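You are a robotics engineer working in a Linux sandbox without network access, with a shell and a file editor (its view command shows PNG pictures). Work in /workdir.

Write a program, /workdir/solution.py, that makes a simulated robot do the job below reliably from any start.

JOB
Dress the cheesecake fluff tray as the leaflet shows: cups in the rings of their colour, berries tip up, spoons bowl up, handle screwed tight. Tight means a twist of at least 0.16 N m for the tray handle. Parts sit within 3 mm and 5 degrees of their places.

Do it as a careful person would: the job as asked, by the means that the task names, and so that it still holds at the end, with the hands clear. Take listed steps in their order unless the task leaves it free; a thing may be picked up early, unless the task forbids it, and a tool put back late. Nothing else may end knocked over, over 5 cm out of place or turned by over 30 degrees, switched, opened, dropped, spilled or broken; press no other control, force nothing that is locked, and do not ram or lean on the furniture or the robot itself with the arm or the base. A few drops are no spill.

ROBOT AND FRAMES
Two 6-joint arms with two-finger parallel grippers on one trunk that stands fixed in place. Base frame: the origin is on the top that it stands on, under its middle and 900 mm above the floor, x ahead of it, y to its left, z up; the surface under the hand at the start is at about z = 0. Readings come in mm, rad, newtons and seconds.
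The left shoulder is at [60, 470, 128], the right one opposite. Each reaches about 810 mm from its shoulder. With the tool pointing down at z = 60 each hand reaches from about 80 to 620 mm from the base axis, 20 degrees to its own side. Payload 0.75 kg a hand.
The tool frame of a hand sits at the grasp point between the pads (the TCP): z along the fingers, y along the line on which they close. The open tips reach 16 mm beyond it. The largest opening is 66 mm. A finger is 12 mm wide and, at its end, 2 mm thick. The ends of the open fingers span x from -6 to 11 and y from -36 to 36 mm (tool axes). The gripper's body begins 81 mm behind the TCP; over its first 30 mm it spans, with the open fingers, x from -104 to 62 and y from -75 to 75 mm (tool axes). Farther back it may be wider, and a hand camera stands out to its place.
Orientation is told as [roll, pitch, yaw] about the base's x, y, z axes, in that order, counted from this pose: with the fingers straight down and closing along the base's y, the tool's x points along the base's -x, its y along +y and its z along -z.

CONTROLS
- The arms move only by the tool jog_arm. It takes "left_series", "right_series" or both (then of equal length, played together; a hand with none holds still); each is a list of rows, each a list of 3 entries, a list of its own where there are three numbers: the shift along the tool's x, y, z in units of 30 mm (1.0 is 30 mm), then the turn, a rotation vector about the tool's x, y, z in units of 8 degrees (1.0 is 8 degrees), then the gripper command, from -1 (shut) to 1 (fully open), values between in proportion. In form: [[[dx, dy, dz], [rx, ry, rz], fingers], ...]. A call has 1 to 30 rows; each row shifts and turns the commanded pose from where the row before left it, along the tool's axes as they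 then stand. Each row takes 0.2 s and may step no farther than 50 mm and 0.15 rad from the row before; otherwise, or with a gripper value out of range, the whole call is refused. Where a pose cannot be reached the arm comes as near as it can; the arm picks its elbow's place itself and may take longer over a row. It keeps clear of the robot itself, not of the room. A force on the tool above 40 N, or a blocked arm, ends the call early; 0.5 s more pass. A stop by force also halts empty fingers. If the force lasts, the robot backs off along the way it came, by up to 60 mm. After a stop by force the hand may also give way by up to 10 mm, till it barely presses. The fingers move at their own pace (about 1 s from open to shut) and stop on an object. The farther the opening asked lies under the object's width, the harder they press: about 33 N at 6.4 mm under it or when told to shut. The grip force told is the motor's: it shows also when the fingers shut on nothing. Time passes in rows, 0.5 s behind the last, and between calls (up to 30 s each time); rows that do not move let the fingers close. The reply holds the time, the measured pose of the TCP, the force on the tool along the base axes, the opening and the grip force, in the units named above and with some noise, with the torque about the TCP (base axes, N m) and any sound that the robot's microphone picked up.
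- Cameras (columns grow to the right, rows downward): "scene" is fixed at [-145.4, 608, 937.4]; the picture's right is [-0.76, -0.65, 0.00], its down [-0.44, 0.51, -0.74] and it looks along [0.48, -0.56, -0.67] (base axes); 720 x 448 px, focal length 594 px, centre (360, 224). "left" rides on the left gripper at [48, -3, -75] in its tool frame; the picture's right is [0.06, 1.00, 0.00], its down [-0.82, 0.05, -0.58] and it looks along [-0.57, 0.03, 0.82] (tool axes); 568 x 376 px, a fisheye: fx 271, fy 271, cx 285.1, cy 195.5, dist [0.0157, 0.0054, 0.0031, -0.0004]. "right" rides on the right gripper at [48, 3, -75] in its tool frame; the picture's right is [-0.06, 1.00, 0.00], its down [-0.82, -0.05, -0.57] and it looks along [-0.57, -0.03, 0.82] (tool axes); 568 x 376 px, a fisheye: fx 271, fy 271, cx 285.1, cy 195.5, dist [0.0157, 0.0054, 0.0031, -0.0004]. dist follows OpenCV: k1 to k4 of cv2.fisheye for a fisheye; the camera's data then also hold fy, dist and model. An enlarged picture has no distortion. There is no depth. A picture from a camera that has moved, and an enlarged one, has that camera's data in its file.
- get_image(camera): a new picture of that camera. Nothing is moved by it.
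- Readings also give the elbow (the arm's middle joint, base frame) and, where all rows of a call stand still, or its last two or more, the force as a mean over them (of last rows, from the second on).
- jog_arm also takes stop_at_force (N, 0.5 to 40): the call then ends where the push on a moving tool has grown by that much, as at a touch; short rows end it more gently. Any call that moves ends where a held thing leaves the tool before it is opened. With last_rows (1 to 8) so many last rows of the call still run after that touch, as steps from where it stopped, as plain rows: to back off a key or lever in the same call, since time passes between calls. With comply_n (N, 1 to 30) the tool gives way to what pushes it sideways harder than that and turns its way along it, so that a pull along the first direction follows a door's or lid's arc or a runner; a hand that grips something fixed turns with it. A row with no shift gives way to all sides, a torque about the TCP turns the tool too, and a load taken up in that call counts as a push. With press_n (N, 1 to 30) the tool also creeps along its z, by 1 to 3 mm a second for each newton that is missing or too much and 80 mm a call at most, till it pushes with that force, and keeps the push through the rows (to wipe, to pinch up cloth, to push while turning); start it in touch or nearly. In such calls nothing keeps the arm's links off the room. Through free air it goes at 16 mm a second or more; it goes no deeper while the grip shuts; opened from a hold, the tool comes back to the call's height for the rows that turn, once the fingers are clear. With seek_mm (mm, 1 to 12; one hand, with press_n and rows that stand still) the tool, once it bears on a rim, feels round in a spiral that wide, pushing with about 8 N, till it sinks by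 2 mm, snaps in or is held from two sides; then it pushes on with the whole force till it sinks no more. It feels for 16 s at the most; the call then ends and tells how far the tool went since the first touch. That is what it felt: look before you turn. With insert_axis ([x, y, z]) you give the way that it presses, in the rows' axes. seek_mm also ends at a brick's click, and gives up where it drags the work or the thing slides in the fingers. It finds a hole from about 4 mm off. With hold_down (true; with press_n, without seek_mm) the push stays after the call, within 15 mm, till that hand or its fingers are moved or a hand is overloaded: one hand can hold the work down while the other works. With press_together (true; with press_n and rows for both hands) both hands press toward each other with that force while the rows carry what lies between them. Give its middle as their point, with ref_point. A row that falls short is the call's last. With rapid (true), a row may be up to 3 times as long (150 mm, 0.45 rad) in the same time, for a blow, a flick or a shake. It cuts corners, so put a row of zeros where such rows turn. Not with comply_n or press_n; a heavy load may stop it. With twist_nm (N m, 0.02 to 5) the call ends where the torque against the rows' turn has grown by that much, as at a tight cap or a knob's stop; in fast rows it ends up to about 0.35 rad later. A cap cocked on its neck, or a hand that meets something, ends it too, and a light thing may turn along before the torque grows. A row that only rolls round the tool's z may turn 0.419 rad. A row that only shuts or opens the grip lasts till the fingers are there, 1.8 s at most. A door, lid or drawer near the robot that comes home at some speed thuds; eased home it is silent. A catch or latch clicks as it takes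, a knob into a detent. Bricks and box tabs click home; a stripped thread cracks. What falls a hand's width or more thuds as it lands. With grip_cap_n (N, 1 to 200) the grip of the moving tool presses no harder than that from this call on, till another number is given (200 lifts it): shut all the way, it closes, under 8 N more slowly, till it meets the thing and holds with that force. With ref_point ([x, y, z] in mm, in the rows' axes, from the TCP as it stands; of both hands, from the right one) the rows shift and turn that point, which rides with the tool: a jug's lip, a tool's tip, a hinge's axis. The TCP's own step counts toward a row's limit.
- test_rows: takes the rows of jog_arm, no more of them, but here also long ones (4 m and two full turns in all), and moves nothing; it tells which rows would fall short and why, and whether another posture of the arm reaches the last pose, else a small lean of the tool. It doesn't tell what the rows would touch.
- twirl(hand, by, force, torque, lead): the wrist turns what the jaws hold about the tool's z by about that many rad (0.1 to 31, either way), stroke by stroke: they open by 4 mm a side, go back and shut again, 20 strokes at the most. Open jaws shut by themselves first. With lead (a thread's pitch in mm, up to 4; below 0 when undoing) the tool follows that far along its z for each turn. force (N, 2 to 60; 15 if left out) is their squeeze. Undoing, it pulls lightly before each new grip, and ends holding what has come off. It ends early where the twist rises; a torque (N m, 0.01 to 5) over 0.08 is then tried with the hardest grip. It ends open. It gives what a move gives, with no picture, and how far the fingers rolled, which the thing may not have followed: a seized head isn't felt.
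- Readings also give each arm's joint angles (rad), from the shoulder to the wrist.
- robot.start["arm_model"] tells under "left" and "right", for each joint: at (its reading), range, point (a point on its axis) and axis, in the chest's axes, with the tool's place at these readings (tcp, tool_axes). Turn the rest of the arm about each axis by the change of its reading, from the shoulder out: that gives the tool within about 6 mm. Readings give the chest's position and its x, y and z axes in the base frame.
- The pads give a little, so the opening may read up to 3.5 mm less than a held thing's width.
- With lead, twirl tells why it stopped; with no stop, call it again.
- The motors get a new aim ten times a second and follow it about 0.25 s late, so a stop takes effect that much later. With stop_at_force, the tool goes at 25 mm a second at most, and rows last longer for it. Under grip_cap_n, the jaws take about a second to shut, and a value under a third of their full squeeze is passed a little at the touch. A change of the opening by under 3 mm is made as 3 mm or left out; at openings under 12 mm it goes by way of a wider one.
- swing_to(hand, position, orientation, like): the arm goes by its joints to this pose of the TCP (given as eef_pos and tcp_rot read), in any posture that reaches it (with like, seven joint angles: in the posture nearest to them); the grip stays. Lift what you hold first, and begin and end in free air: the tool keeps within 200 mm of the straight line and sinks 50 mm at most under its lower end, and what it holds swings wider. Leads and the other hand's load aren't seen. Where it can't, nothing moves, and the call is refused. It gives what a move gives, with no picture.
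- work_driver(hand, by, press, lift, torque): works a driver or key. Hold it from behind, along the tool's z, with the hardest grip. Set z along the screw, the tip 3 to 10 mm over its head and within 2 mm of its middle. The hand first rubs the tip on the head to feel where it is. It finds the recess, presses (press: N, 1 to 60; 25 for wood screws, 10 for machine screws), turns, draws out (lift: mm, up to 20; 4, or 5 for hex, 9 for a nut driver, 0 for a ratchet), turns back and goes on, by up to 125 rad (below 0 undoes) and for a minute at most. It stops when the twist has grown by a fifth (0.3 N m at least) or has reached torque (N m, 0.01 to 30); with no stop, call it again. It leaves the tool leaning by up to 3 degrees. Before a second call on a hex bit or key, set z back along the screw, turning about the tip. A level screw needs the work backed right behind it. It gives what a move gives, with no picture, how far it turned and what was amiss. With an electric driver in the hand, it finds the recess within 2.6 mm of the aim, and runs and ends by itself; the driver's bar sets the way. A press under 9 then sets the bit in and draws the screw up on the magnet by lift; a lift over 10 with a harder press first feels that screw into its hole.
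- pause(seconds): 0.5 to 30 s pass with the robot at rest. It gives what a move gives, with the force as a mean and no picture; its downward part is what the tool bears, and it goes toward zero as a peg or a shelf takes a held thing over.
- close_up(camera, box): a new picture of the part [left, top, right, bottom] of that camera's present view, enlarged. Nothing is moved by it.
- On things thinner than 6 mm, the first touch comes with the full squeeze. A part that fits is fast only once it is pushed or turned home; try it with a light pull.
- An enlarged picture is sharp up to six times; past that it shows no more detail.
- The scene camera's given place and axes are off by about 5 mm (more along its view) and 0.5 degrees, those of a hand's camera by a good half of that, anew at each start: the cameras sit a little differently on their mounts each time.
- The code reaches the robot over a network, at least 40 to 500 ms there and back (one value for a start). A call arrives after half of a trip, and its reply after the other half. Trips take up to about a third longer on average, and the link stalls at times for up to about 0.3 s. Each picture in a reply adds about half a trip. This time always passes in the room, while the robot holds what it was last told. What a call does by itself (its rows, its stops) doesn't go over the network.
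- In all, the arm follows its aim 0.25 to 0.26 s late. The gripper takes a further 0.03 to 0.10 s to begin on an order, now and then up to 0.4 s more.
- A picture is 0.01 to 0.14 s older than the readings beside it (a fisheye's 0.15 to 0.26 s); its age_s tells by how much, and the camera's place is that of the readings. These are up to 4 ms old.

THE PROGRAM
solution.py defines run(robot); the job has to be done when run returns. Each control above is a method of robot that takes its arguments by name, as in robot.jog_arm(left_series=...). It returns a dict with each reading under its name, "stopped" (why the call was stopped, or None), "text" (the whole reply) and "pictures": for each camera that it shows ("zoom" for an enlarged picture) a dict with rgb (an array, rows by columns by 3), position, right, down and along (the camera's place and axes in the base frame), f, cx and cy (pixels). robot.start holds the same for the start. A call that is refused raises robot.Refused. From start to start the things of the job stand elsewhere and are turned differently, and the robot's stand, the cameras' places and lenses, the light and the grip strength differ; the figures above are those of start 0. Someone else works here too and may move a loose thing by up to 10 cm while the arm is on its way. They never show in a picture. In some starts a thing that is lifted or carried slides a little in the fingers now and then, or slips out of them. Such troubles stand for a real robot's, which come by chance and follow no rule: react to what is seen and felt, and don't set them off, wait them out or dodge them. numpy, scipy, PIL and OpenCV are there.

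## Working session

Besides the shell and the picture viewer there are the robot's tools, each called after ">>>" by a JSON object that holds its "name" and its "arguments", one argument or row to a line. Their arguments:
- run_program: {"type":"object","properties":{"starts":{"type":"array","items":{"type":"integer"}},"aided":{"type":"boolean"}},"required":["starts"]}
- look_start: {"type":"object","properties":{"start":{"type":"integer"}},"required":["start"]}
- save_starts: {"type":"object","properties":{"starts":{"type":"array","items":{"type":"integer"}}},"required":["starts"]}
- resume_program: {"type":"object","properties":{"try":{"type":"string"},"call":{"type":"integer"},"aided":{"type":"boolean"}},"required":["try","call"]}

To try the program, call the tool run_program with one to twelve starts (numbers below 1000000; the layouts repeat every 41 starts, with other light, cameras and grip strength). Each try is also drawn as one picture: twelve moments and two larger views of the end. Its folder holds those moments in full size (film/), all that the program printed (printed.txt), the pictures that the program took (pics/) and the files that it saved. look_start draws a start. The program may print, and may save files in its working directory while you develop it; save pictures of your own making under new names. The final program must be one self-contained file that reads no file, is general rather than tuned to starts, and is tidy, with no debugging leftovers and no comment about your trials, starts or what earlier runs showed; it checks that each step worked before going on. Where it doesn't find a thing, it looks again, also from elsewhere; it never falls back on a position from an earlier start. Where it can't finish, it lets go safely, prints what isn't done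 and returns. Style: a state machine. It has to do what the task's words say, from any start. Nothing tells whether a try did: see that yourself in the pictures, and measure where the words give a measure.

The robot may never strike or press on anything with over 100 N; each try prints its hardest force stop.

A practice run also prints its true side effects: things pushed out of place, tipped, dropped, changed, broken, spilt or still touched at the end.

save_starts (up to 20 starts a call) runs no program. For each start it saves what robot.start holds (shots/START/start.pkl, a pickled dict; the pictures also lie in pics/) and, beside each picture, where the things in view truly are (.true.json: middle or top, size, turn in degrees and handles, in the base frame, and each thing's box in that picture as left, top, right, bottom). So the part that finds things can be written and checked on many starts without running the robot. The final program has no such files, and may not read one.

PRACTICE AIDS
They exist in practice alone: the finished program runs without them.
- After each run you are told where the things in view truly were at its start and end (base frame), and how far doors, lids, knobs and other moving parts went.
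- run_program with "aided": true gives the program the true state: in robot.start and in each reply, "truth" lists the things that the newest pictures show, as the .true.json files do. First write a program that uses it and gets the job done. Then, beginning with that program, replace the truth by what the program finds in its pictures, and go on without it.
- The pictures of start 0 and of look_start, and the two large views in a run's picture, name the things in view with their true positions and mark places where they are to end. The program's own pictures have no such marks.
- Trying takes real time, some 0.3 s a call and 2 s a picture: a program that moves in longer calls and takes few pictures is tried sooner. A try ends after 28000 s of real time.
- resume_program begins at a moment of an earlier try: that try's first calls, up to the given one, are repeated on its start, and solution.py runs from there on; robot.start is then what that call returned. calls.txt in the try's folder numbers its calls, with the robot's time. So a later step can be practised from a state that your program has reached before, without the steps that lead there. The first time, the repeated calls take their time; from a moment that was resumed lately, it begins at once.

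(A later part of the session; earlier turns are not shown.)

>>> {"name": "run_program", "arguments": {
  "starts": [2,5,6,7,8,10],
  "aided": true
}}

```text
start 2: the program ran to its end; ended at 346 s after 244 calls; force stops 0; side effects: dessert cup2 is still touched; picture: runs/023_start2/film.png
truly, at the start (base frame, mm): round serving tray middle [325.0, 40.0, 87.0], turned -90.0 degrees; vanilla fluff cup middle [430.0, 360.0, 98.0], turned -90.0 degrees; strawberry fluff cup middle [335.0, 255.0, 98.0], turned -90.0 degrees; cocoa fluff cup middle [240.0, 360.0, 98.0], turned -90.0 degrees; vanilla fluff cup middle [240.0, 255.0, 98.0], turned -90.0 degrees; strawberry fluff cup middle [335.0, 360.0, 98.0], turned -90.0 degrees; cocoa fluff cup middle [430.0, 255.0, 98.0], turned -90.0 degrees; tasting spoon middle [435.0, -144.0, 116.0], turned -90.0 degrees; tasting spoon middle [435.0, -178.0, 116.0], turned -90.0 degrees; tasting spoon middle [435.0, -212.0, 116.0], turned -90.0 degrees; tasting spoon middle [435.0, -246.0, 116.0], turned -90.0 degrees; tasting spoon middle [435.0, -280.0, 116.0], turned -90.0 degrees; tasting spoon middle [435.0, -314.0, 116.0], turned -90.0 degrees; garnish berry middle [345.0, -161.0, 81.0], turned -90.0 degrees; garnish berry middle [346.0, -222.0, 81.0], turned -20.0 degrees; garnish berry middle [345.0, -284.0, 81.0], turned 50.0 degrees
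truly, at the end (base frame, mm): round serving tray middle [325.0, 40.0, 87.0], turned -90.0 degrees; vanilla fluff cup middle [325.0, 120.0, 107.0], turned -120.0 degrees; strawberry fluff cup middle [255.0, 80.0, 107.0], turned -100.0 degrees; cocoa fluff cup middle [354.0, 312.0, 128.0], turned -41.0 degrees; vanilla fluff cup middle [325.0, -39.0, 107.0], turned -90.0 degrees; strawberry fluff cup middle [394.0, 0.0, 107.0], turned -120.0 degrees; cocoa fluff cup middle [394.0, 80.0, 107.0], turned -111.0 degrees; tasting spoon middle [435.0, -144.0, 116.0], turned -90.0 degrees; tasting spoon middle [435.0, -178.0, 116.0], turned -90.0 degrees; tasting spoon middle [435.0, -212.0, 116.0], turned -90.0 degrees; tasting spoon middle [435.0, -246.0, 116.0], turned -90.0 degrees; tasting spoon middle [435.0, -280.0, 116.0], turned -90.0 degrees; tasting spoon middle [435.0, -314.0, 116.0], turned -90.0 degrees; garnish berry middle [346.0, -222.0, 81.0], turned -20.0 degrees; garnish berry middle [345.0, -284.0, 81.0], turned 50.0 degrees; garnish berry middle [282.0, -160.0, 81.0], turned 120.0 degrees
 moved.
[184] In let_go: row 1 steps farther than a row can; nothing moved.
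[184] In let_go: row 1 steps farther than a row can; nothing moved.
[184] In let_go: row 1 steps farther than a row can; nothing moved.
[184] In let_go: row 1 steps farther than a row can; nothing moved.
[184] In let_go: row 1 steps farther than a row can; nothing moved.
[184] In let_go: row 1 steps farther than a row can; nothing moved.
[184] In let_go: row 1 steps farther than a row can; nothing moved.
[184] In let_go: row 1 steps farther than a row can; nothing moved.
[184] In let_go: row 1 steps farther than a row can; nothing moved.
[184] In let_go: row 1 steps farther than a row can; nothing moved.
[184] In let_go: row 1 steps farther than a row can; nothing moved.
[184] In let_go: row 1 steps farther than a row can; nothing moved.
[184] In let_go: row 1 steps farther than a row can; nothing moved.
[184] In let_go: row 1 steps farther than a row can; nothing moved.
[184] In let_go: row 1 steps farther than a row can; nothing moved.
[184] In let_go: row 1 steps farther than a row can; nothing moved.
[184] In let_go: row 1 steps farther than a row can; nothing moved.
[184] In let_go: row 1 steps farther than a row can; nothing moved.
[184] In let_go: row 1 steps farther than a row can; nothing moved.
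[184] In let_go: row 1 steps farther than a row can; nothing moved.
[184] In let_go: row 1 steps farther than a row can; nothing moved.
[184] In let_go: row 1 steps farther than a row can; nothing moved.
[184] In let_go: row 1 steps farther than a row can; nothing moved.
[184] In let_go: row 1 steps farther than a row can; nothing moved.
[184] In let_go: row 1 steps farther than a row can; nothing moved.
[184] In let_go: row 1 steps farther than a row can; nothing moved.
[184] In let_go: row 1 steps farther than a row can; nothing moved.
[184] In let_go: row 1 steps farther than a row can; nothing moved.
[184] In let_go: row 1 steps farther than a row can; nothing moved.
[184] In let_go: row 1 steps farther than a row can; nothing moved.
[184] In let_go: row 1 steps farther than a row can; nothing moved.
[184] In let_go: row 1 steps farther than a row can; nothing moved.
[184] In let_go: row 1 steps farther than a row can; nothing moved.
[184] Not done: cocoa cup, spoon, spoon, spoon, spoon, spoon, spoon, berry, berry, berry, berry, berry, berry, handle, tightening the handle.
[184] wall 498 cpu 63 {'start': (1, 0), 'jog_arm': (129, 316), 'get_image': (50, 72), 'close_up': (5, 8)}

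start 5: the program ran to its end; ended at 1621 s after 955 calls; force stops 0; side effects: none; picture: runs/023_start5/film.png
truly, at the start (base frame, mm): round serving tray middle [325.0, -10.0, 87.0], turned -90.0 degrees; vanilla fluff cup middle [430.0, 310.0, 98.0], turned -90.0 degrees; strawberry fluff cup middle [335.0, 205.0, 98.0], turned -90.0 degrees; cocoa fluff cup middle [240.0, 310.0, 98.0], turned -90.0 degrees; vanilla fluff cup middle [240.0, 205.0, 98.0], turned -90.0 degrees; strawberry fluff cup middle [335.0, 310.0, 98.0], turned -90.0 degrees; cocoa fluff cup middle [430.0, 205.0, 98.0], turned -90.0 degrees; tasting spoon middle [435.0, -194.0, 116.0], turned -90.0 degrees; tasting spoon middle [435.0, -228.0, 116.0], turned -90.0 degrees; tasting spoon middle [435.0, -262.0, 116.0], turned -90.0 degrees; tasting spoon middle [435.0, -296.0, 116.0], turned -90.0 degrees; tasting spoon middle [435.0, -330.0, 116.0], turned -90.0 degrees; tasting spoon middle [435.0, -364.0, 116.0], turned -90.0 degrees; garnish berry middle [345.0, -211.0, 81.0], turned -90.0 degrees; garnish berry middle [345.0, -272.0, 81.0], turned -20.0 degrees; garnish berry middle [345.0, -334.0, 81.0], turned 50.0 degrees
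truly, at the end (base frame, mm): round serving tray middle [324.0, -12.0, 87.0], turned -90.0 degrees; vanilla fluff cup middle [325.0, 68.0, 107.0], turned -141.0 degrees; strawberry fluff cup middle [255.0, 28.0, 107.0], turned -121.0 degrees; cocoa fluff cup middle [255.0, -51.0, 107.0], turned -111.0 degrees; vanilla fluff cup middle [324.0, -92.0, 107.0], turned -90.0 degrees; strawberry fluff cup middle [394.0, -52.0, 107.0], turned -130.0 degrees; cocoa fluff cup middle [394.0, 29.0, 107.0], turned -100.0 degrees; tasting spoon middle [272.0, -100.0, 134.0], turned -87.0 degrees; tasting spoon middle [376.0, -100.0, 134.0], turned -89.0 degrees; tasting spoon middle [220.0, -13.0, 134.0], turned -91.0 degrees; tasting spoon middle [423.0, -12.0, 133.0], turned -90.0 degrees; tasting spoon middle [272.0, 81.0, 134.0], turned -90.0 degrees; tasting spoon middle [375.0, 78.0, 134.0], turned -91.0 degrees; garnish berry middle [255.0, -51.0, 150.0], turned -23.0 degrees; garnish berry middle [324.0, -90.0, 150.0], turned 77.0 degrees; garnish berry middle [254.0, 29.0, 150.0], turned 59.0 degrees
[301] In lower: the spoon does not go into its seat.
[483] In carry: TEST drop at [ 267.1 -172.2  165. ].
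[589] The spoon sits 3.2 mm and 3.9 degrees off.
[589] The berry sits 2.2 mm and 0.1 degrees off.
[676] In carry: the right arm was stopped in row 5 (right hand): the held thing left the tool; the commanded pose is now the measured one.
[699] In carry: the right arm was stopped in row 1 (right hand): the held thing left the tool; the commanded pose is now the measured one.
[737] In check: the tray is not where it was.
[864] The spoon sits 5.3 mm and 8.5 degrees off.
[864] The spoon sits 3.9 mm and 5.9 degrees off.
[864] The spoon sits 4.4 mm and 8.1 degrees off.
[954] The spoon sits 4.8 mm and 8.6 degrees off.
[955] Not done: spoon.
[955] wall 2037 cpu 221 {'start': (1, 0), 'jog_arm': (636, 1382), 'get_image': (150, 185), 'close_up': (169, 209)}

start 6: the program ran to its end; ended at 2021 s after 1151 calls; force stops 0; side effects: dessert berry1 is still touched; picture: runs/023_start6/film.png
truly, at the start (base frame, mm): round serving tray middle [325.0, -10.0, 87.0], turned -90.0 degrees; vanilla fluff cup middle [430.0, 310.0, 98.0], turned -90.0 degrees; strawberry fluff cup middle [335.0, 205.0, 98.0], turned -90.0 degrees; cocoa fluff cup middle [240.0, 310.0, 98.0], turned -90.0 degrees; vanilla fluff cup middle [240.0, 205.0, 98.0], turned -90.0 degrees; strawberry fluff cup middle [335.0, 310.0, 98.0], turned -90.0 degrees; cocoa fluff cup middle [430.0, 205.0, 98.0], turned -90.0 degrees; tasting spoon middle [435.0, -194.0, 116.0], turned -90.0 degrees; tasting spoon middle [435.0, -228.0, 116.0], turned -90.0 degrees; tasting spoon middle [435.0, -262.0, 116.0], turned -90.0 degrees; tasting spoon middle [435.0, -296.0, 116.0], turned -90.0 degrees; tasting spoon middle [435.0, -330.0, 116.0], turned -90.0 degrees; tasting spoon middle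 [435.0, -364.0, 116.0], turned -90.0 degrees; garnish berry middle [345.0, -211.0, 81.0], turned -90.0 degrees; garnish berry middle [345.0, -272.0, 81.0], turned -20.0 degrees; garnish berry middle [345.0, -334.0, 81.0], turned 50.0 degrees
truly, at the end (base frame, mm): round serving tray middle [323.0, 14.0, 87.0], turned -101.0 degrees; strawberry fluff cup middle [321.0, 179.0, 91.0], turned -152.0 degrees; cocoa fluff cup middle [255.0, 182.0, 98.0], turned -97.0 degrees; vanilla fluff cup middle [308.0, -64.0, 107.0], turned -101.0 degrees; strawberry fluff cup middle [383.0, -39.0, 107.0], turned -140.0 degrees; cocoa fluff cup middle [400.0, 39.0, 107.0], turned -110.0 degrees; tasting spoon middle [255.0, -62.0, 134.0], turned -103.0 degrees; tasting spoon middle [357.0, -82.0, 134.0], turned -103.0 degrees; tasting spoon middle [222.0, 37.0, 134.0], turned -105.0 degrees; tasting spoon middle [426.0, -4.0, 134.0], turned -101.0 degrees; tasting spoon middle [291.0, 115.0, 134.0], turned -102.0 degrees; tasting spoon middle [393.0, 94.0, 134.0], turned -104.0 degrees; garnish berry middle [238.0, -51.0, 100.0], turned -11.0 degrees; garnish berry middle [257.0, -170.0, 96.0], turned -2.0 degrees; garnish berry middle [244.0, -5.0, 90.0], turned 105.0 degrees; garnish berry middle [269.0, -50.0, 95.0], turned -144.0 degrees
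.
[1109] In let_go: row 1 steps farther than a row can; nothing moved.
[1109] In let_go: row 1 steps farther than a row can; nothing moved.
[1109] In let_go: row 1 steps farther than a row can; nothing moved.
[1109] In let_go: row 1 steps farther than a row can; nothing moved.
[1109] In let_go: row 1 steps farther than a row can; nothing moved.
[1109] In let_go: row 1 steps farther than a row can; nothing moved.
[1109] In let_go: row 1 steps farther than a row can; nothing moved.
[1109] In let_go: row 1 steps farther than a row can; nothing moved.
[1109] In let_go: row 1 steps farther than a row can; nothing moved.
[1109] In let_go: row 1 steps farther than a row can; nothing moved.
[1109] In let_go: row 1 steps farther than a row can; nothing moved.
[1109] In let_go: row 1 steps farther than a row can; nothing moved.
[1109] In let_go: row 1 steps farther than a row can; nothing moved.
[1109] In let_go: row 1 steps farther than a row can; nothing moved.
[1109] In let_go: row 1 steps farther than a row can; nothing moved.
[1109] In let_go: row 1 steps farther than a row can; nothing moved.
[1109] In let_go: row 1 steps farther than a row can; nothing moved.
[1109] In let_go: row 1 steps farther than a row can; nothing moved.
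[1109] In let_go: row 1 steps farther than a row can; nothing moved.
[1109] In let_go: row 1 steps farther than a row can; nothing moved.
[1109] In let_go: row 1 steps farther than a row can; nothing moved.
[1109] In let_go: row 1 steps farther than a row can; nothing moved.
[1109] In let_go: row 1 steps farther than a row can; nothing moved.
[1109] In let_go: row 1 steps farther than a row can; nothing moved.
[1109] In let_go: row 1 steps farther than a row can; nothing moved.
[1109] In let_go: row 1 steps farther than a row can; nothing moved.
[1109] In let_go: row 1 steps farther than a row can; nothing moved.
[1109] In let_go: row 1 steps farther than a row can; nothing moved.
[1109] In let_go: row 1 steps farther than a row can; nothing moved.
[1109] In let_go: row 1 steps farther than a row can; nothing moved.
[1109] In let_go: row 1 steps farther than a row can; nothing moved.
[1109] In let_go: row 1 steps farther than a row can; nothing moved.
[1109] In let_go: row 1 steps farther than a row can; nothing moved.
[1109] Not done: vanilla cup, strawberry cup, berry, berry, berry, berry, handle, tightening the handle.
[1109] wall 2428 cpu 386 {'start': (1, 0), 'jog_arm': (752, 1587), 'get_image': (207, 232), 'close_up': (150, 174)}

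start 7: the program ran to its end; ended at 1958 s after 1061 calls; force stops 0; side effects: none; picture: runs/023_start7/film.png
truly, at the start (base frame, mm): round serving tray middle [325.0, 40.0, 87.0], turned -90.0 degrees; vanilla fluff cup middle [430.0, 360.0, 98.0], turned -90.0 degrees; strawberry fluff cup middle [335.0, 255.0, 98.0], turned -90.0 degrees; cocoa fluff cup middle [240.0, 360.0, 98.0], turned -90.0 degrees; vanilla fluff cup middle [240.0, 255.0, 98.0], turned -90.0 degrees; strawberry fluff cup middle [335.0, 360.0, 98.0], turned -90.0 degrees; cocoa fluff cup middle [430.0, 255.0, 98.0], turned -90.0 degrees; tasting spoon middle [435.0, -144.0, 116.0], turned -90.0 degrees; tasting spoon middle [435.0, -178.0, 116.0], turned -90.0 degrees; tasting spoon middle [435.0, -212.0, 116.0], turned -90.0 degrees; tasting spoon middle [435.0, -246.0, 116.0], turned -90.0 degrees; tasting spoon middle [435.0, -280.0, 116.0], turned -90.0 degrees; tasting spoon middle [435.0, -314.0, 116.0], turned -90.0 degrees; garnish berry middle [345.0, -161.0, 81.0], turned -90.0 degrees; garnish berry middle [346.0, -222.0, 81.0], turned -20.0 degrees; garnish berry middle [345.0, -284.0, 81.0], turned 50.0 degrees
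truly, at the end (base frame, mm): round serving tray middle [324.0, 38.0, 87.0], turned -90.0 degrees; vanilla fluff cup middle [325.0, 117.0, 107.0], turned -125.0 degrees; strawberry fluff cup middle [255.0, 78.0, 107.0], turned -101.0 degrees; cocoa fluff cup middle [394.0, 79.0, 107.0], turned -111.0 degrees; vanilla fluff cup middle [323.0, -42.0, 107.0], turned -91.0 degrees; strawberry fluff cup middle [393.0, -3.0, 107.0], turned -120.0 degrees; cocoa fluff cup middle [255.0, -2.0, 107.0], turned -131.0 degrees; tasting spoon middle [271.0, -49.0, 134.0], turned -90.0 degrees; tasting spoon middle [375.0, -51.0, 134.0], turned -90.0 degrees; tasting spoon middle [220.0, 37.0, 134.0], turned -91.0 degrees; tasting spoon middle [428.0, 40.0, 134.0], turned -91.0 degrees; tasting spoon middle [275.0, 130.0, 134.0], turned -90.0 degrees; tasting spoon middle [377.0, 130.0, 134.0], turned -91.0 degrees; garnish berry middle [395.0, -1.0, 150.0], turned -70.0 degrees; garnish berry middle [256.0, 0.0, 150.0], turned -65.0 degrees; garnish berry middle [395.0, 80.0, 150.0], turned 40.0 degrees
[200] In lower: the spoon does not go into its seat.
[257] The spoon sits 4.2 mm and 6.3 degrees off.
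[343] In lower: the spoon does not go into its seat.
[357] In lower: the spoon does not go into its seat.
[371] In lower: the spoon does not go into its seat.
[386] In lower: the spoon does not go into its seat.
[477] In carry: TEST drop at [327.7  55.5 167.6].
[561] In carry: the right arm was stopped in row 7 (right hand): the held thing left the tool; the commanded pose is now the measured one.
[808] The spoon sits 3.0 mm and 3.8 degrees off.
[808] The berry sits 2.6 mm and 0.2 degrees off.
[808] The berry sits 5.2 mm and 0.1 degrees off.
[897] The spoon sits 3.0 mm and 3.6 degrees off.
[936] In grip: the right arm was stopped in row 5 (right hand): the held thing left the tool; the commanded pose is now the measured one.
[1061] Not done: berry.
[1061] wall 2336 cpu 240 {'start': (1, 0), 'jog_arm': (716, 1581), 'get_image': (161, 220), 'close_up': (184, 245)}

start 8: the program ran to its end; ended at 1556 s after 814 calls; force stops 0; side effects: none; picture: runs/023_start8/film.png
truly, at the start (base frame, mm): round serving tray middle [325.0, -10.0, 87.0], turned -90.0 degrees; vanilla fluff cup middle [430.0, 310.0, 98.0], turned -90.0 degrees; strawberry fluff cup middle [335.0, 205.0, 98.0], turned -90.0 degrees; cocoa fluff cup middle [240.0, 310.0, 98.0], turned -90.0 degrees; vanilla fluff cup middle [240.0, 205.0, 98.0], turned -90.0 degrees; strawberry fluff cup middle [335.0, 310.0, 98.0], turned -90.0 degrees; cocoa fluff cup middle [430.0, 205.0, 98.0], turned -90.0 degrees; tasting spoon middle [435.0, -194.0, 116.0], turned -90.0 degrees; tasting spoon middle [435.0, -228.0, 116.0], turned -90.0 degrees; tasting spoon middle [435.0, -262.0, 116.0], turned -90.0 degrees; tasting spoon middle [435.0, -296.0, 116.0], turned -90.0 degrees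; tasting spoon middle [435.0, -330.0, 116.0], turned -90.0 degrees; tasting spoon middle [435.0, -364.0, 116.0], turned -90.0 degrees; garnish berry middle [345.0, -211.0, 81.0], turned -90.0 degrees; garnish berry middle [345.0, -272.0, 81.0], turned -20.0 degrees; garnish berry middle [345.0, -334.0, 81.0], turned 50.0 degrees
truly, at the end (base frame, mm): round serving tray middle [325.0, -10.0, 87.0], turned -90.0 degrees; vanilla fluff cup middle [325.0, 69.0, 107.0], turned -141.0 degrees; strawberry fluff cup middle [256.0, 30.0, 107.0], turned -121.0 degrees; cocoa fluff cup middle [394.0, 29.0, 107.0], turned -100.0 degrees; vanilla fluff cup middle [324.0, -91.0, 107.0], turned -100.0 degrees; strawberry fluff cup middle [394.0, -51.0, 107.0], turned -130.0 degrees; cocoa fluff cup middle [255.0, -50.0, 107.0], turned -130.0 degrees; tasting spoon middle [273.0, -100.0, 134.0], turned -91.0 degrees; tasting spoon middle [221.0, -8.0, 134.0], turned -90.0 degrees; tasting spoon middle [377.0, -98.0, 134.0], turned -90.0 degrees; tasting spoon middle [273.0, 82.0, 134.0], turned -90.0 degrees; tasting spoon middle [429.0, -8.0, 134.0], turned -91.0 degrees; tasting spoon middle [377.0, 82.0, 134.0], turned -90.0 degrees; garnish berry middle [324.0, -90.0, 150.0], turned -121.0 degrees; garnish berry middle [256.0, 31.0, 150.0], turned 20.0 degrees; garnish berry middle [255.0, -51.0, 150.0], turned -128.0 degrees
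[414] In carry: TEST drop at [ 371.4 -161.2  184.8].
[631] The berry sits 2.9 mm and 0.2 degrees off.
[631] The berry sits 3.5 mm and 0.0 degrees off.
[814] The tray is dressed.
[814] wall 1885 cpu 183 {'start': (1, 0), 'jog_arm': (559, 1315), 'get_image': (127, 179), 'close_up': (128, 168)}

start 10: the program ran to its end; ended at 2074 s after 1288 calls; force stops 0; side effects: none; picture: runs/023_start10/film.png
truly, at the start (base frame, mm): round serving tray middle [325.0, -10.0, 87.0], turned -90.0 degrees; vanilla fluff cup middle [430.0, 310.0, 98.0], turned -90.0 degrees; strawberry fluff cup middle [335.0, 205.0, 98.0], turned -90.0 degrees; cocoa fluff cup middle [240.0, 310.0, 98.0], turned -90.0 degrees; vanilla fluff cup middle [240.0, 205.0, 98.0], turned -90.0 degrees; strawberry fluff cup middle [335.0, 310.0, 98.0], turned -90.0 degrees; cocoa fluff cup middle [430.0, 205.0, 98.0], turned -90.0 degrees; tasting spoon middle [435.0, -194.0, 116.0], turned -90.0 degrees; tasting spoon middle [435.0, -228.0, 116.0], turned -90.0 degrees; tasting spoon middle [435.0, -262.0, 116.0], turned -90.0 degrees; tasting spoon middle [435.0, -296.0, 116.0], turned -90.0 degrees; tasting spoon middle [435.0, -330.0, 116.0], turned -90.0 degrees; tasting spoon middle [435.0, -364.0, 116.0], turned -90.0 degrees; garnish berry middle [345.0, -211.0, 81.0], turned -90.0 degrees; garnish berry middle [345.0, -272.0, 81.0], turned -20.0 degrees; garnish berry middle [345.0, -334.0, 81.0], turned 50.0 degrees
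truly, at the end (base frame, mm): round serving tray middle [325.0, -11.0, 87.0], turned -90.0 degrees; vanilla fluff cup middle [324.0, 69.0, 107.0], turned -131.0 degrees; strawberry fluff cup middle [255.0, 29.0, 107.0], turned -122.0 degrees; cocoa fluff cup middle [256.0, -51.0, 107.0], turned -110.0 degrees; vanilla fluff cup middle [325.0, -91.0, 107.0], turned -102.0 degrees; strawberry fluff cup middle [394.0, -50.0, 107.0], turned -130.0 degrees; cocoa fluff cup middle [395.0, 30.0, 107.0], turned -103.0 degrees; tasting spoon middle [272.0, -100.0, 134.0], turned -90.0 degrees; tasting spoon middle [377.0, -98.0, 134.0], turned -91.0 degrees; tasting spoon middle [221.0, -8.0, 134.0], turned -91.0 degrees; tasting spoon middle [429.0, -11.0, 134.0], turned -91.0 degrees; tasting spoon middle [273.0, 82.0, 134.0], turned -89.0 degrees; tasting spoon middle [377.0, 82.0, 134.0], turned -90.0 degrees; garnish berry middle [256.0, -49.0, 150.0], turned -29.0 degrees; garnish berry middle [394.0, -48.0, 150.0], turned -9.0 degrees; garnish berry middle [326.0, -91.0, 150.0], turned 34.0 degrees
[254] In lower: the spoon does not go into its seat.
[362] In lower: the spoon does not go into its seat.
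[374] In lower: the spoon does not go into its seat.
[402] The spoon sits 4.9 mm and 7.7 degrees off.
[482] The berry sits 5.3 mm and 0.2 degrees off.
[493] In grip: the fingers did not close on the berry.
[578] In carry: TEST drop at [254.6  30.2 190.7].
[787] The berry sits 2.7 mm and 0.0 degrees off.
[787] The berry sits 2.7 mm and 0.2 degrees off.
[787] The berry sits 2.3 mm and 0.1 degrees off.
[787] The berry sits 2.4 mm and 0.1 degrees off.
[787] The berry sits 3.4 mm and 0.0 degrees off.
[787] The berry sits 2.4 mm and 0.2 degrees off.
[831] The berry sits 5.7 mm and 0.3 degrees off.
[860] In grip: the fingers did not close on the berry.
[986] The berry sits 2.4 mm and 0.0 degrees off.
[1032] The berry sits 1.9 mm and 0.1 degrees off.
[1073] The berry sits 2.8 mm and 0.1 degrees off.
[1115] The berry sits 2.8 mm and 0.1 degrees off.
[1288] Not done: berry.
[1288] wall 2627 cpu 282 {'start': (1, 0), 'jog_arm': (862, 1786), 'get_image': (196, 236), 'close_up': (230, 272)}
```

```bash
cd /workdir && sed -n 275,378p src/70_job.py
```

```text
        part = self.part
        room = Room(BOARD, self.table.posts(part, seat and seat.rests_on and seat.rests_on.part))
        puts = room.postures(arm, [(penalty, goal @ grasp, goal) for penalty, goal in goals], part.release,
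                             lambda tool: [shifted(tool, UP * part.over)] + part.way_in(tool))
        return next((goal for _, _, goal in puts), None)

    # ---- one part after the other

    def approach(self):
        """Brings the open hand near the part and sees exactly where it stands."""
        part, pair = self.part, (self.seat, self.part)
        for arm, grasp, seat, goal in islice(self.plans(), 6):
            self.call_in(arm)
            if abs(arm.opening - part.opening) > 2:
                arm.set_opening(part.opening)
            if self.try_go(arm, part.way_in(part.pose @ grasp)[0]):
                part.arm, self.grasp, self.seat, self.goal = arm, grasp, seat, goal
                break
        else:
            self.barred.add(pair)
            return self.choose
        part.attempts += 1
        if not self.sight_part():
            print("The %s is not where it was." % part.name)
            self.lose(part)
            return self.choose
        way = part.way_in(part.pose @ self.grasp)
        if Room(BOARD, self.table.posts(part)).along(way, hand_spheres(part.opening)) < -1:
            return self.choose
        return self.grip

    def sight_part(self):
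        """Corrects the part's pose by pictures from the hand that hovers over it. Tells whether they show it."""
        part, table, pose = self.part, self.table, self.part.pose
        others, doubt = table.solids(part), covariance([2.5, 2.5, 1.3], [0.01, 0.01, 0])
        if part.seat:
            seen = self.sight_seat(part.seat, part.arm.look())
            pose, doubt = seen @ pose, covariance([2.0, 2.0, 0.5], [0.01, 0.01, 0])
            if part.stand:
                part.pose = pose
                return True
        elif part.tipped:
            doubt = covariance(2.0, 0.07)
        stands = [(shape, pose) for shape, place in table.stands if span(place[:3, 3], pose[:3, 3]) < 6]
        if stands:
            others = [solid for solid in others if span(solid[1][:3, 3], pose[:3, 3]) > 6]
        pivot = frame(apply(pose, UP * part.waist * part.tipped))
        fit = Fit(self.picture_of(pose), [(part.shape, pose)] + stands, pivot, doubt, others)
        if fit.score > part.sure:
            pose = fit.pose @ invert(pivot) @ pose
            part.pose = upright(pose) if lean(pose) < np.radians(4) else pose
        return fit.score > part.sure

    def picture_of(self, pose):
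        """A picture from the working hand of the part at this pose."""
        arm = self.part.arm
        return arm.look() if isinstance(self.part, Cup) else arm.look_at(self.part.shape.corners(pose), 45)

    def sight_seat(self, seat, view):
        """The move from where a seat is believed to where the working hand's camera sees it."""
        part, table = self.part, self.table
        spot = table.spot(seat)
        held = [(part.shape, part.pose if self.held is None else view.hand @ self.held)]
        seen = table.sight_tray(view, spot, part, held=held)
        if seen is None and not self.tray_confirmed:
            raise TrayMoved("the tray is not where it was")
        seen = np.eye(4) if seen is None else seen
        if seat.kind is Spoon:
            sleeve = frame(apply(seen, spot - UP * 0.5))
            others = [(shape, seen @ pose) for shape, pose in table.things(part)] + held
            view = part.arm.look_at(apply(sleeve, UP * SLEEVE.height))
            fit = Fit(view, [(SLEEVE, sleeve)], sleeve, covariance([0.8, 0.8, 0.2], 0.001), others)
            if fit.score > 0.4:
                seen = fit.pose @ invert(sleeve) @ seen
        return seen

    def grip(self):
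        """Takes the part and lifts it; by very little if it only has to be shifted in its seat."""
        part, arm = self.part, self.part.arm
        grasp, self.engaged = part.pose @ self.grasp, True
        arm.move(*part.way_in(grasp)[1:], stride=12)
        arm.settle(grasp, within=(0.7, 0.7, 1.2))
        arm.set_opening(0, part.force)
        held = invert(arm.pose) @ part.pose
        self.held = shifted(held, [0, -apply(held, UP * (part.waist if part.tipped else part.pinch))[1], 0])
        offset = part.seat.offset if part.seat else None
        if part.seat:
            part.seat.vacate()
        if not part.widths[0] < arm.opening < part.widths[1]:
            self.held = None
            self.lose(part)
            raise Trouble("the fingers did not close on the %s" % part.name)
        if offset is not None:
            self.goal = shifted(part.pose, -offset)
            self.hold_at(part.near, (0.5, 0.5, 1.5))
            self.sink_to(part.depth)
            return self.release
        arm.move(arm.aimed(shifted(grasp, UP * part.lift)), stride=10)
        return self.carry

    def holds(self):
        return self.held is not None and self.part.arm.opening > self.part.widths[0] / 2

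    def check_hold(self):
```

```bash
cd /workdir && cat src/60_parts.py
```

```text
# ---------------------------------------------------------------- the parts and their places

FLAVOURS = {"vanilla": (0.04, 0.14), "strawberry": (0.38, -0.04), "cocoa": (0.36, 0.28)}   # log R/G, log G/B
FLUFF = np.vstack([radius * around(16) for radius in (8, 14, 20)]) + UP * 62               # points of a cup's top


def tint(views, points):
    """The middling hue that pictures show at these points, as log R/G and log G/B."""
    colours = [np.full((1, 3), 255.0)]
    for view in views:
        pixels, shown = in_sight(view, points)
        colours.append(view.colours(pixels)[shown])
    colours = np.vstack(colours)
    peak = colours.max(1)
    colours = colours[np.argsort(peak)[:max(8, np.sum(peak < 250))]] + 8
    return np.median(np.log(colours[:, :2] / colours[:, 1:]), 0)


def flavours(tints):
    """The flavour of each of up to six tints, two of each at the most."""
    names = [name for name in FLAVOURS for _ in range(2)]
    cost = [[np.sum((hue - FLAVOURS[name]) ** 2) for name in names] for hue in tints]
    return [names[column] for column in linear_sum_assignment(np.reshape(cost, (-1, 6)))[1]]


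class Part:
    """A loose thing of the job: where it is believed to be, and how its kind is handled.

    Lengths are in mm. pinch is the height over its foot at which the fingertips take it, waist
    the same when it has fallen over, and tilts are the hand's leans in degrees, the best first.
    hover is how far back and up from there the hand waits and looks. The part is aimed from the
    heights over and low above its seat, trued up at the height near and let go at depth. sure is
    the score of a fit that counts.
    """

    stand = None        # the shape that it comes standing in
    stands_alone = True
    azimuths = np.radians(np.arange(0, 360, 10))
    skews = (0, 180)    # the hand's azimuths from the axis of a fallen one, in degrees
    force = 200
    probe = 1.5         # how far to one side it is tried when it does not go in
    slide = (1.0, 0.6, 4.0), (0.008, 0.025, 0.0)    # how far it may sit off in the fingers: along, across, up

    def __init__(self, arm, pose):
        self.arm, self.pose = arm, pose
        self.flavour = self.seat = None
        self.lost, self.searches, self.attempts = False, 0, 0

    @property
    def middle(self):
        return apply(self.pose, UP * self.shape.height / 2)

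    @property
    def tipped(self):
        return lean(self.pose) > np.radians(25)

    def spheres(self):
        """Spheres that cover the part and what it may slide by, in its own frame."""
        levels = zip(self.shape.radii[::2], self.shape.heights[::2])
        return np.array([[*(radius * spoke + height * UP), 2.0] for radius, height in [(8, -3), *levels]
                         for spoke in around(4 if radius < 8 else 10)])

    def grasps(self):
        """(penalty, tool pose) for the ways in which the hand can take the part."""
        if not self.tipped:
            return [(2.0 * rank, self.pose @ hand_at(UP * self.pinch, azimuth, np.radians(tilt)))
                    for rank, tilt in enumerate(self.tilts) for azimuth in self.azimuths]
        waist, axis = apply(self.pose, UP * self.waist), bearing(self.pose[:3, 2])
        return [(0.03 * abs(tilt) + 0.8 * rise + 5 * abs(np.sin(skew)),
                 hand_at(waist + UP * rise, axis + skew, np.radians(tilt)))
                for skew in np.radians(self.skews) for rise in (0, 3, 6)
                for tilt in (-42, -36, -28, -14, 0, 14, 28, 40, 48, 54, 60)]

    def way_in(self, tool):
        """The poses by which the open hand comes down to a pose round the part."""
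        back, up = (0, 55) if self.tipped else self.hover
        return [shifted(tool, UP * up - back * facing(tool)), shifted(tool, UP * 0.7 * up), tool]

    def rests(self, place):
        """The poses in which the part may come to rest in its seat."""
        return [place]


class Cup(Part):
    name, count, shape, sure = "cup", 6, CUP, 0.43
    pinch, waist, tilts = 47.0, 42.0, (33, 38, 28, 43)
    opening, release, widths = FULL_OPENING, FULL_OPENING, (50, 60)
    hover, lift, over, low, near, depth = (20, 53), 20, 42, 14, 3.5, -1.5
    tolerance = 2.8


class Spoon(Part):
    name, count, shape, sure = "spoon", 6, SPOON, 0.36
    pinch, waist, tilts = 63.0, 63.0, (48, 53, 43, 57)
    opening, release, widths = 30.0, 30.0, (0.3, 9)
    hover, lift, over, low, near, depth = (35, 20), 42, 46, 33, 5.0, -3.0
    stand, stands_alone, azimuths, probe, tolerance = TUBE, False, np.radians([90, 270]), 2.0, 2.8
    slide = (0.5, 0.6, 4.0), (0.008, 0.008, 0.0)

    def rests(self, place):
        pivot = upright(place) @ frame(UP * 13)
        return [pivot @ frame([0, 0, 0], rot(np.radians([along, across, 0]))) @ frame(-UP * 13)
                for along in (-2.3, 0, 2.3) for across in range(-8, 9, 2)]


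class Berry(Part):
    name, count, shape, sure = "berry", 6, BERRY, 0.5
    pinch, waist, tilts = 14.0, 13.0, (38, 44, 32, 50)
    opening, release, widths = 42.0, 37.0, (20, 35)
    hover, lift, over, low, near, depth = (4, 48), 20, 26, 10, 3.0, 0.0
    skews, force, probe, tolerance = range(0, 360, 20), 6.3, 0.0, 1.9
    slide = (0.5, 0.6, 4.0), (0.005, 0.005, 0.0)


class Handle(Part):
    name, count, shape, sure = "handle", 1, HANDLE, 0.45
    pinch, waist, tilts = 124.0, 98.0, (26, 30, 22, 34)
    opening, release, widths = 44.0, 42.0, (7, 33)
    hover, lift, over, low, near, depth = (15, 50), 30, 24, 13, 3.0, -1.0
    stands_alone, tolerance = False, 4.0
    slide = (1.0, 0.6, 4.0), (0.008, 0.012, 0.0)


class Seat:
    """A place on the tray for one part, as the point where its foot goes in the tray's frame."""

    def __init__(self, kind, place, flavour=None, rests_on=None):
        self.kind, self.place, self.flavour, self.rests_on = kind, place, flavour, rests_on
        self.part, self.done = None, False
        self.blocked = 0            # how often the part would not go in
        self.bias = np.zeros(3)     # how far to aim off, going by how its part came to rest before
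        self.offset = None          # how far off its part stands, if a slight shift will put that right

    def __str__(self):
        return " ".join(filter(None, [self.flavour, self.kind.name]))

    def take(self, part):
        self.part, part.seat = part, self

    def vacate(self):
        self.part.seat = None
        self.part, self.done, self.offset = None, False, None


def posts(shape, pose):
    """Upright posts (x, y, radius, top) that hold a shape: one while it stands, a row of them while it lies."""
    points = shape.corners(pose)
    pieces = 1 + int(shape.height * np.sin(lean(pose)) / max(12, shape.radius))
    found = []
    for piece in np.array_split(points[np.argsort(points @ pose[:3, 2])], pieces):
        centre = (piece.min(0) + piece.max(0))[:2] / 2
        found.append([*centre, np.linalg.norm(piece[:, :2] - centre, axis=1).max(), piece[:, 2].max()])
    return found


class Table:
    """What is known of the board, the tray, its seats, the parts and the stands they came in."""

    DISH = 60.5         # height of the hollow in the fluff over a cup's foot
    WELL = 9.0          # depth of a ring's well
    THREAD = 9.0        # height over the deck at which the handle rests before it is screwed down
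    BOSS = 3.0          # and after
    LEAN = 0.04         # a spoon stands firmest with an edge against its sleeve

    def __init__(self, tray, views):
        self.tray, self.parts, self.stands = tray, [], []
        self.board, self.board_size = find_board(views, tray)
        rings = flavours([tint(views, apply(tray, well + 26 * around(24))) for well in WELLS])
        cups = [Seat(Cup, well - UP * self.WELL, flavour) for well, flavour in zip(WELLS, rings)]
        self.seats = (cups + [Seat(Spoon, sleeve + UP * 0.5) for sleeve in SLEEVES]
                      + [Seat(Berry, cup.place + UP * self.DISH, rests_on=cup) for cup in cups]
                      + [Seat(Handle, UP * self.THREAD)])

    def spot(self, seat):
        return apply(self.tray, seat.place)

    def on_tray(self, point):
        return span(point, self.tray[:3, 3]) < TRAY_RADIUS

    def on_board(self, point, margin):
        return np.all(np.abs(apply(invert(self.board), point)[..., :2]) < self.board_size - margin, -1)

    def seated(self, seat, like):
        """The due pose in a seat that is most like another; a spoon's blade lies along the line of the vanilla rings."""
        pose = upright(frame(self.spot(seat), like[:3, :3]))
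        if seat.kind is not Spoon:
            return pose
        line = unit(self.tray[:3, :3] @ next(ring.place for ring in self.seats if ring.flavour == "vanilla") * [1, 1, 0])
        pose = spun(pose, wrap(2 * (bearing(line) - bearing(pose[:3, 1]))) / 2)
        return nudge(pose, np.r_[0, 0, 0, self.LEAN * np.cross(UP, line)])

    def move_tray(self, tray):
        for part in self.parts:
            if part.seat:
                part.pose = tray @ invert(self.tray) @ part.pose
        self.tray = tray

    def fittings(self):
        """The tray's own shapes."""
        return ([(PLATE, self.tray), (STUD, self.tray)] + [(RING, self.tray @ frame(well)) for well in WELLS]
                + [(SLEEVE, self.tray @ frame(sleeve)) for sleeve in SLEEVES])

    def things(self, *without):
        """The shapes of the stands and the parts, but for these."""
        return self.stands + [(part.shape, part.pose) for part in self.parts if part not in without and not part.lost]

    def solids(self, *without):
        return self.fittings() + self.things(*without)

    def posts(self, *without):
        return np.vstack([posts(*solid) for solid in self.solids(*without)])

    def sight_tray(self, view, spot, *without, held=(), cups=True):
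        """How the tray lies round a spot as one picture shows it: the move from where it is believed, or None."""
        filled = [seat.part for seat in self.seats[:6] if cups and seat.done and seat.part not in without]
        near, far = [], self.things(*without, *filled) + list(held)
        for shape, pose in self.fittings() + [(CUP, cup.pose) for cup in filled]:
            (near if shape is PLATE or span(pose[:3, 3], spot) < 115 else far).append((shape, pose))
        for spread in (2.0, 7.0):
            fit = Fit(view, near, frame(spot), covariance([spread, spread, 1.5], 0.0025 * spread), far)
            if fit.score > 0.38:
                return fit.pose @ frame(-spot)
        return None

    def is_free(self, pose, shape):
        """Whether a shape at this pose is clear of all that is known."""
        own, others = np.array(posts(shape, pose)), self.posts()
        others = others[others[:, 3] > shape.corners(pose)[:, 2].min() + 2]
        return np.all(cdist(own[:, :2], others[:, :2]) > 0.8 * (own[:, 2:3] + others[:, 2]))

    def is_open(self, seat, part):
        """Whether a seat waits for this part, with nothing else lying in it."""
        strays = [other for other in self.parts if other is not part and not (other.seat or other.lost)]
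        return (not seat.done and seat.kind is type(part) and seat.flavour == part.flavour
                and (seat.part is part or not (seat.part or part.seat))
                and (seat.rests_on is None or seat.rests_on.done)
                and all(span(other.middle, self.spot(seat)) > part.shape.radius + 8 for other in strays))

    def free_places(self, part, shoulder):
        """A few places on the board with room round them, handy to a shoulder."""
        places = apply(self.board, lattice([0, 0], self.board_size, 25.0, [0.0]).reshape(-1, 3))
        others = self.posts(part)
        room = (cdist(places[:, :2], others[:, :2]) - others[:, 2]).min(1)
        rating = np.minimum(room, 75) - 0.2 * np.abs(np.linalg.norm((places - shoulder)[:, :2], axis=1) - 350)
        usable = self.on_board(places, 65) & (room > part.shape.height / 2 + 20)
        return places[usable][np.argsort(-rating[usable])][:9:3]

    def rate(self, kind, views, poses, tipped=False, stand=False):
        """(score, pose) for those of these rough poses that suit the pictures and are free, the best first."""
        shapes, others, found = [kind.shape] + [kind.stand] * stand, self.solids(), []
        doubt = covariance(2.5, 0.12) if tipped else covariance([3, 3, 0.5], [0.005, 0.005, 0.25 * kind.shape.flat])
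        for pose in poses:
            if tipped or self.is_free(pose, kind.shape):
                middle = frame(apply(pose, UP * kind.shape.height / 2 * tipped))
                seen, _, score = observe(views, [(shape, pose) for shape in shapes], middle, doubt, others)
                pose = seen @ invert(middle) @ pose
                found.append((score, pose if tipped else upright(pose)))
        best = []
        for score, pose in sorted(found, key=lambda entry: -entry[0]):
            if all(span(pose[:3, 3], other[:3, 3]) > 1.7 * kind.shape.radius for _, other in best):
                best.append((score, pose))
        return best

    def find_standing(self, kind, views, centre, reach):
        """(score, pose) of what the pictures show of this kind standing at the height of centre, the best first."""
        shapes, poses = [kind.shape] + [kind.stand] * (kind.stand is not None), []
        for yaw in np.radians([0, 60, 120] if kind.shape.flat else [0]):
            poses += scan_standing(views, shapes, spun(frame(centre), yaw), reach, self.solids())
        poses = [pose for pose in poses if self.on_board(pose[:3, 3], 16)]
        if kind is Cup:
            poses = [pose for pose in poses
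                     if cdist([tint(views, apply(pose, FLUFF))], list(FLAVOURS.values())).min() < 0.3]
        return self.rate(kind, views, poses, stand=kind.stand is not None)

    def find_anywhere(self, part, views, centre, reach):
        """(score, pose) of what may be a lost part round a centre, standing or not, the best first."""
        kind = type(part)
        if kind is Berry:
            known = [other.middle for other in self.parts if isinstance(other, Berry) and not other.lost]
            poses = [self.turn_berry(views, point) for point in scan_red(views, centre, reach, known)]
            return self.rate(kind, views, poses, tipped=True)
        found = self.find_standing(kind, views, np.r_[centre[:2], BOARD], reach)
        poses = [self.seated(seat, np.eye(4)) for seat in self.seats if seat.kind is kind and not seat.part]
        for level in (BOARD, DECK, DECK + CUP.height - self.WELL):
            for pose in scan_lying(views, kind.shape, np.r_[centre[:2], level], reach):
                middle = apply(pose, UP * kind.shape.height / 2)
                if self.on_board(middle, 0) and self.on_tray(middle) == (level > BOARD):
                    poses.append(pose)
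        if kind is Cup:
            poses += scan_standing(views, [CUP], frame(self.tray[:3, 3]), TRAY_RADIUS, self.solids(), 4)
        return sorted(found + self.rate(kind, views, poses + [part.pose], tipped=True), key=lambda entry: -entry[0])

    def turn_berry(self, views, point):
        """The pose of the berry whose thickest part is at a point."""
        turns = [on_side(azimuth, angle) for angle in np.radians(np.arange(0, 180, 21))
                 for azimuth in np.linspace(0, 2 * np.pi, 1 + int(16 * np.sin(angle)), endpoint=False)]
        poses = [frame(point - 13.0 * turn[:, 2], turn) for turn in turns]
        return likeliest(views, BERRY, poses, self.solids(), 1.5)
```

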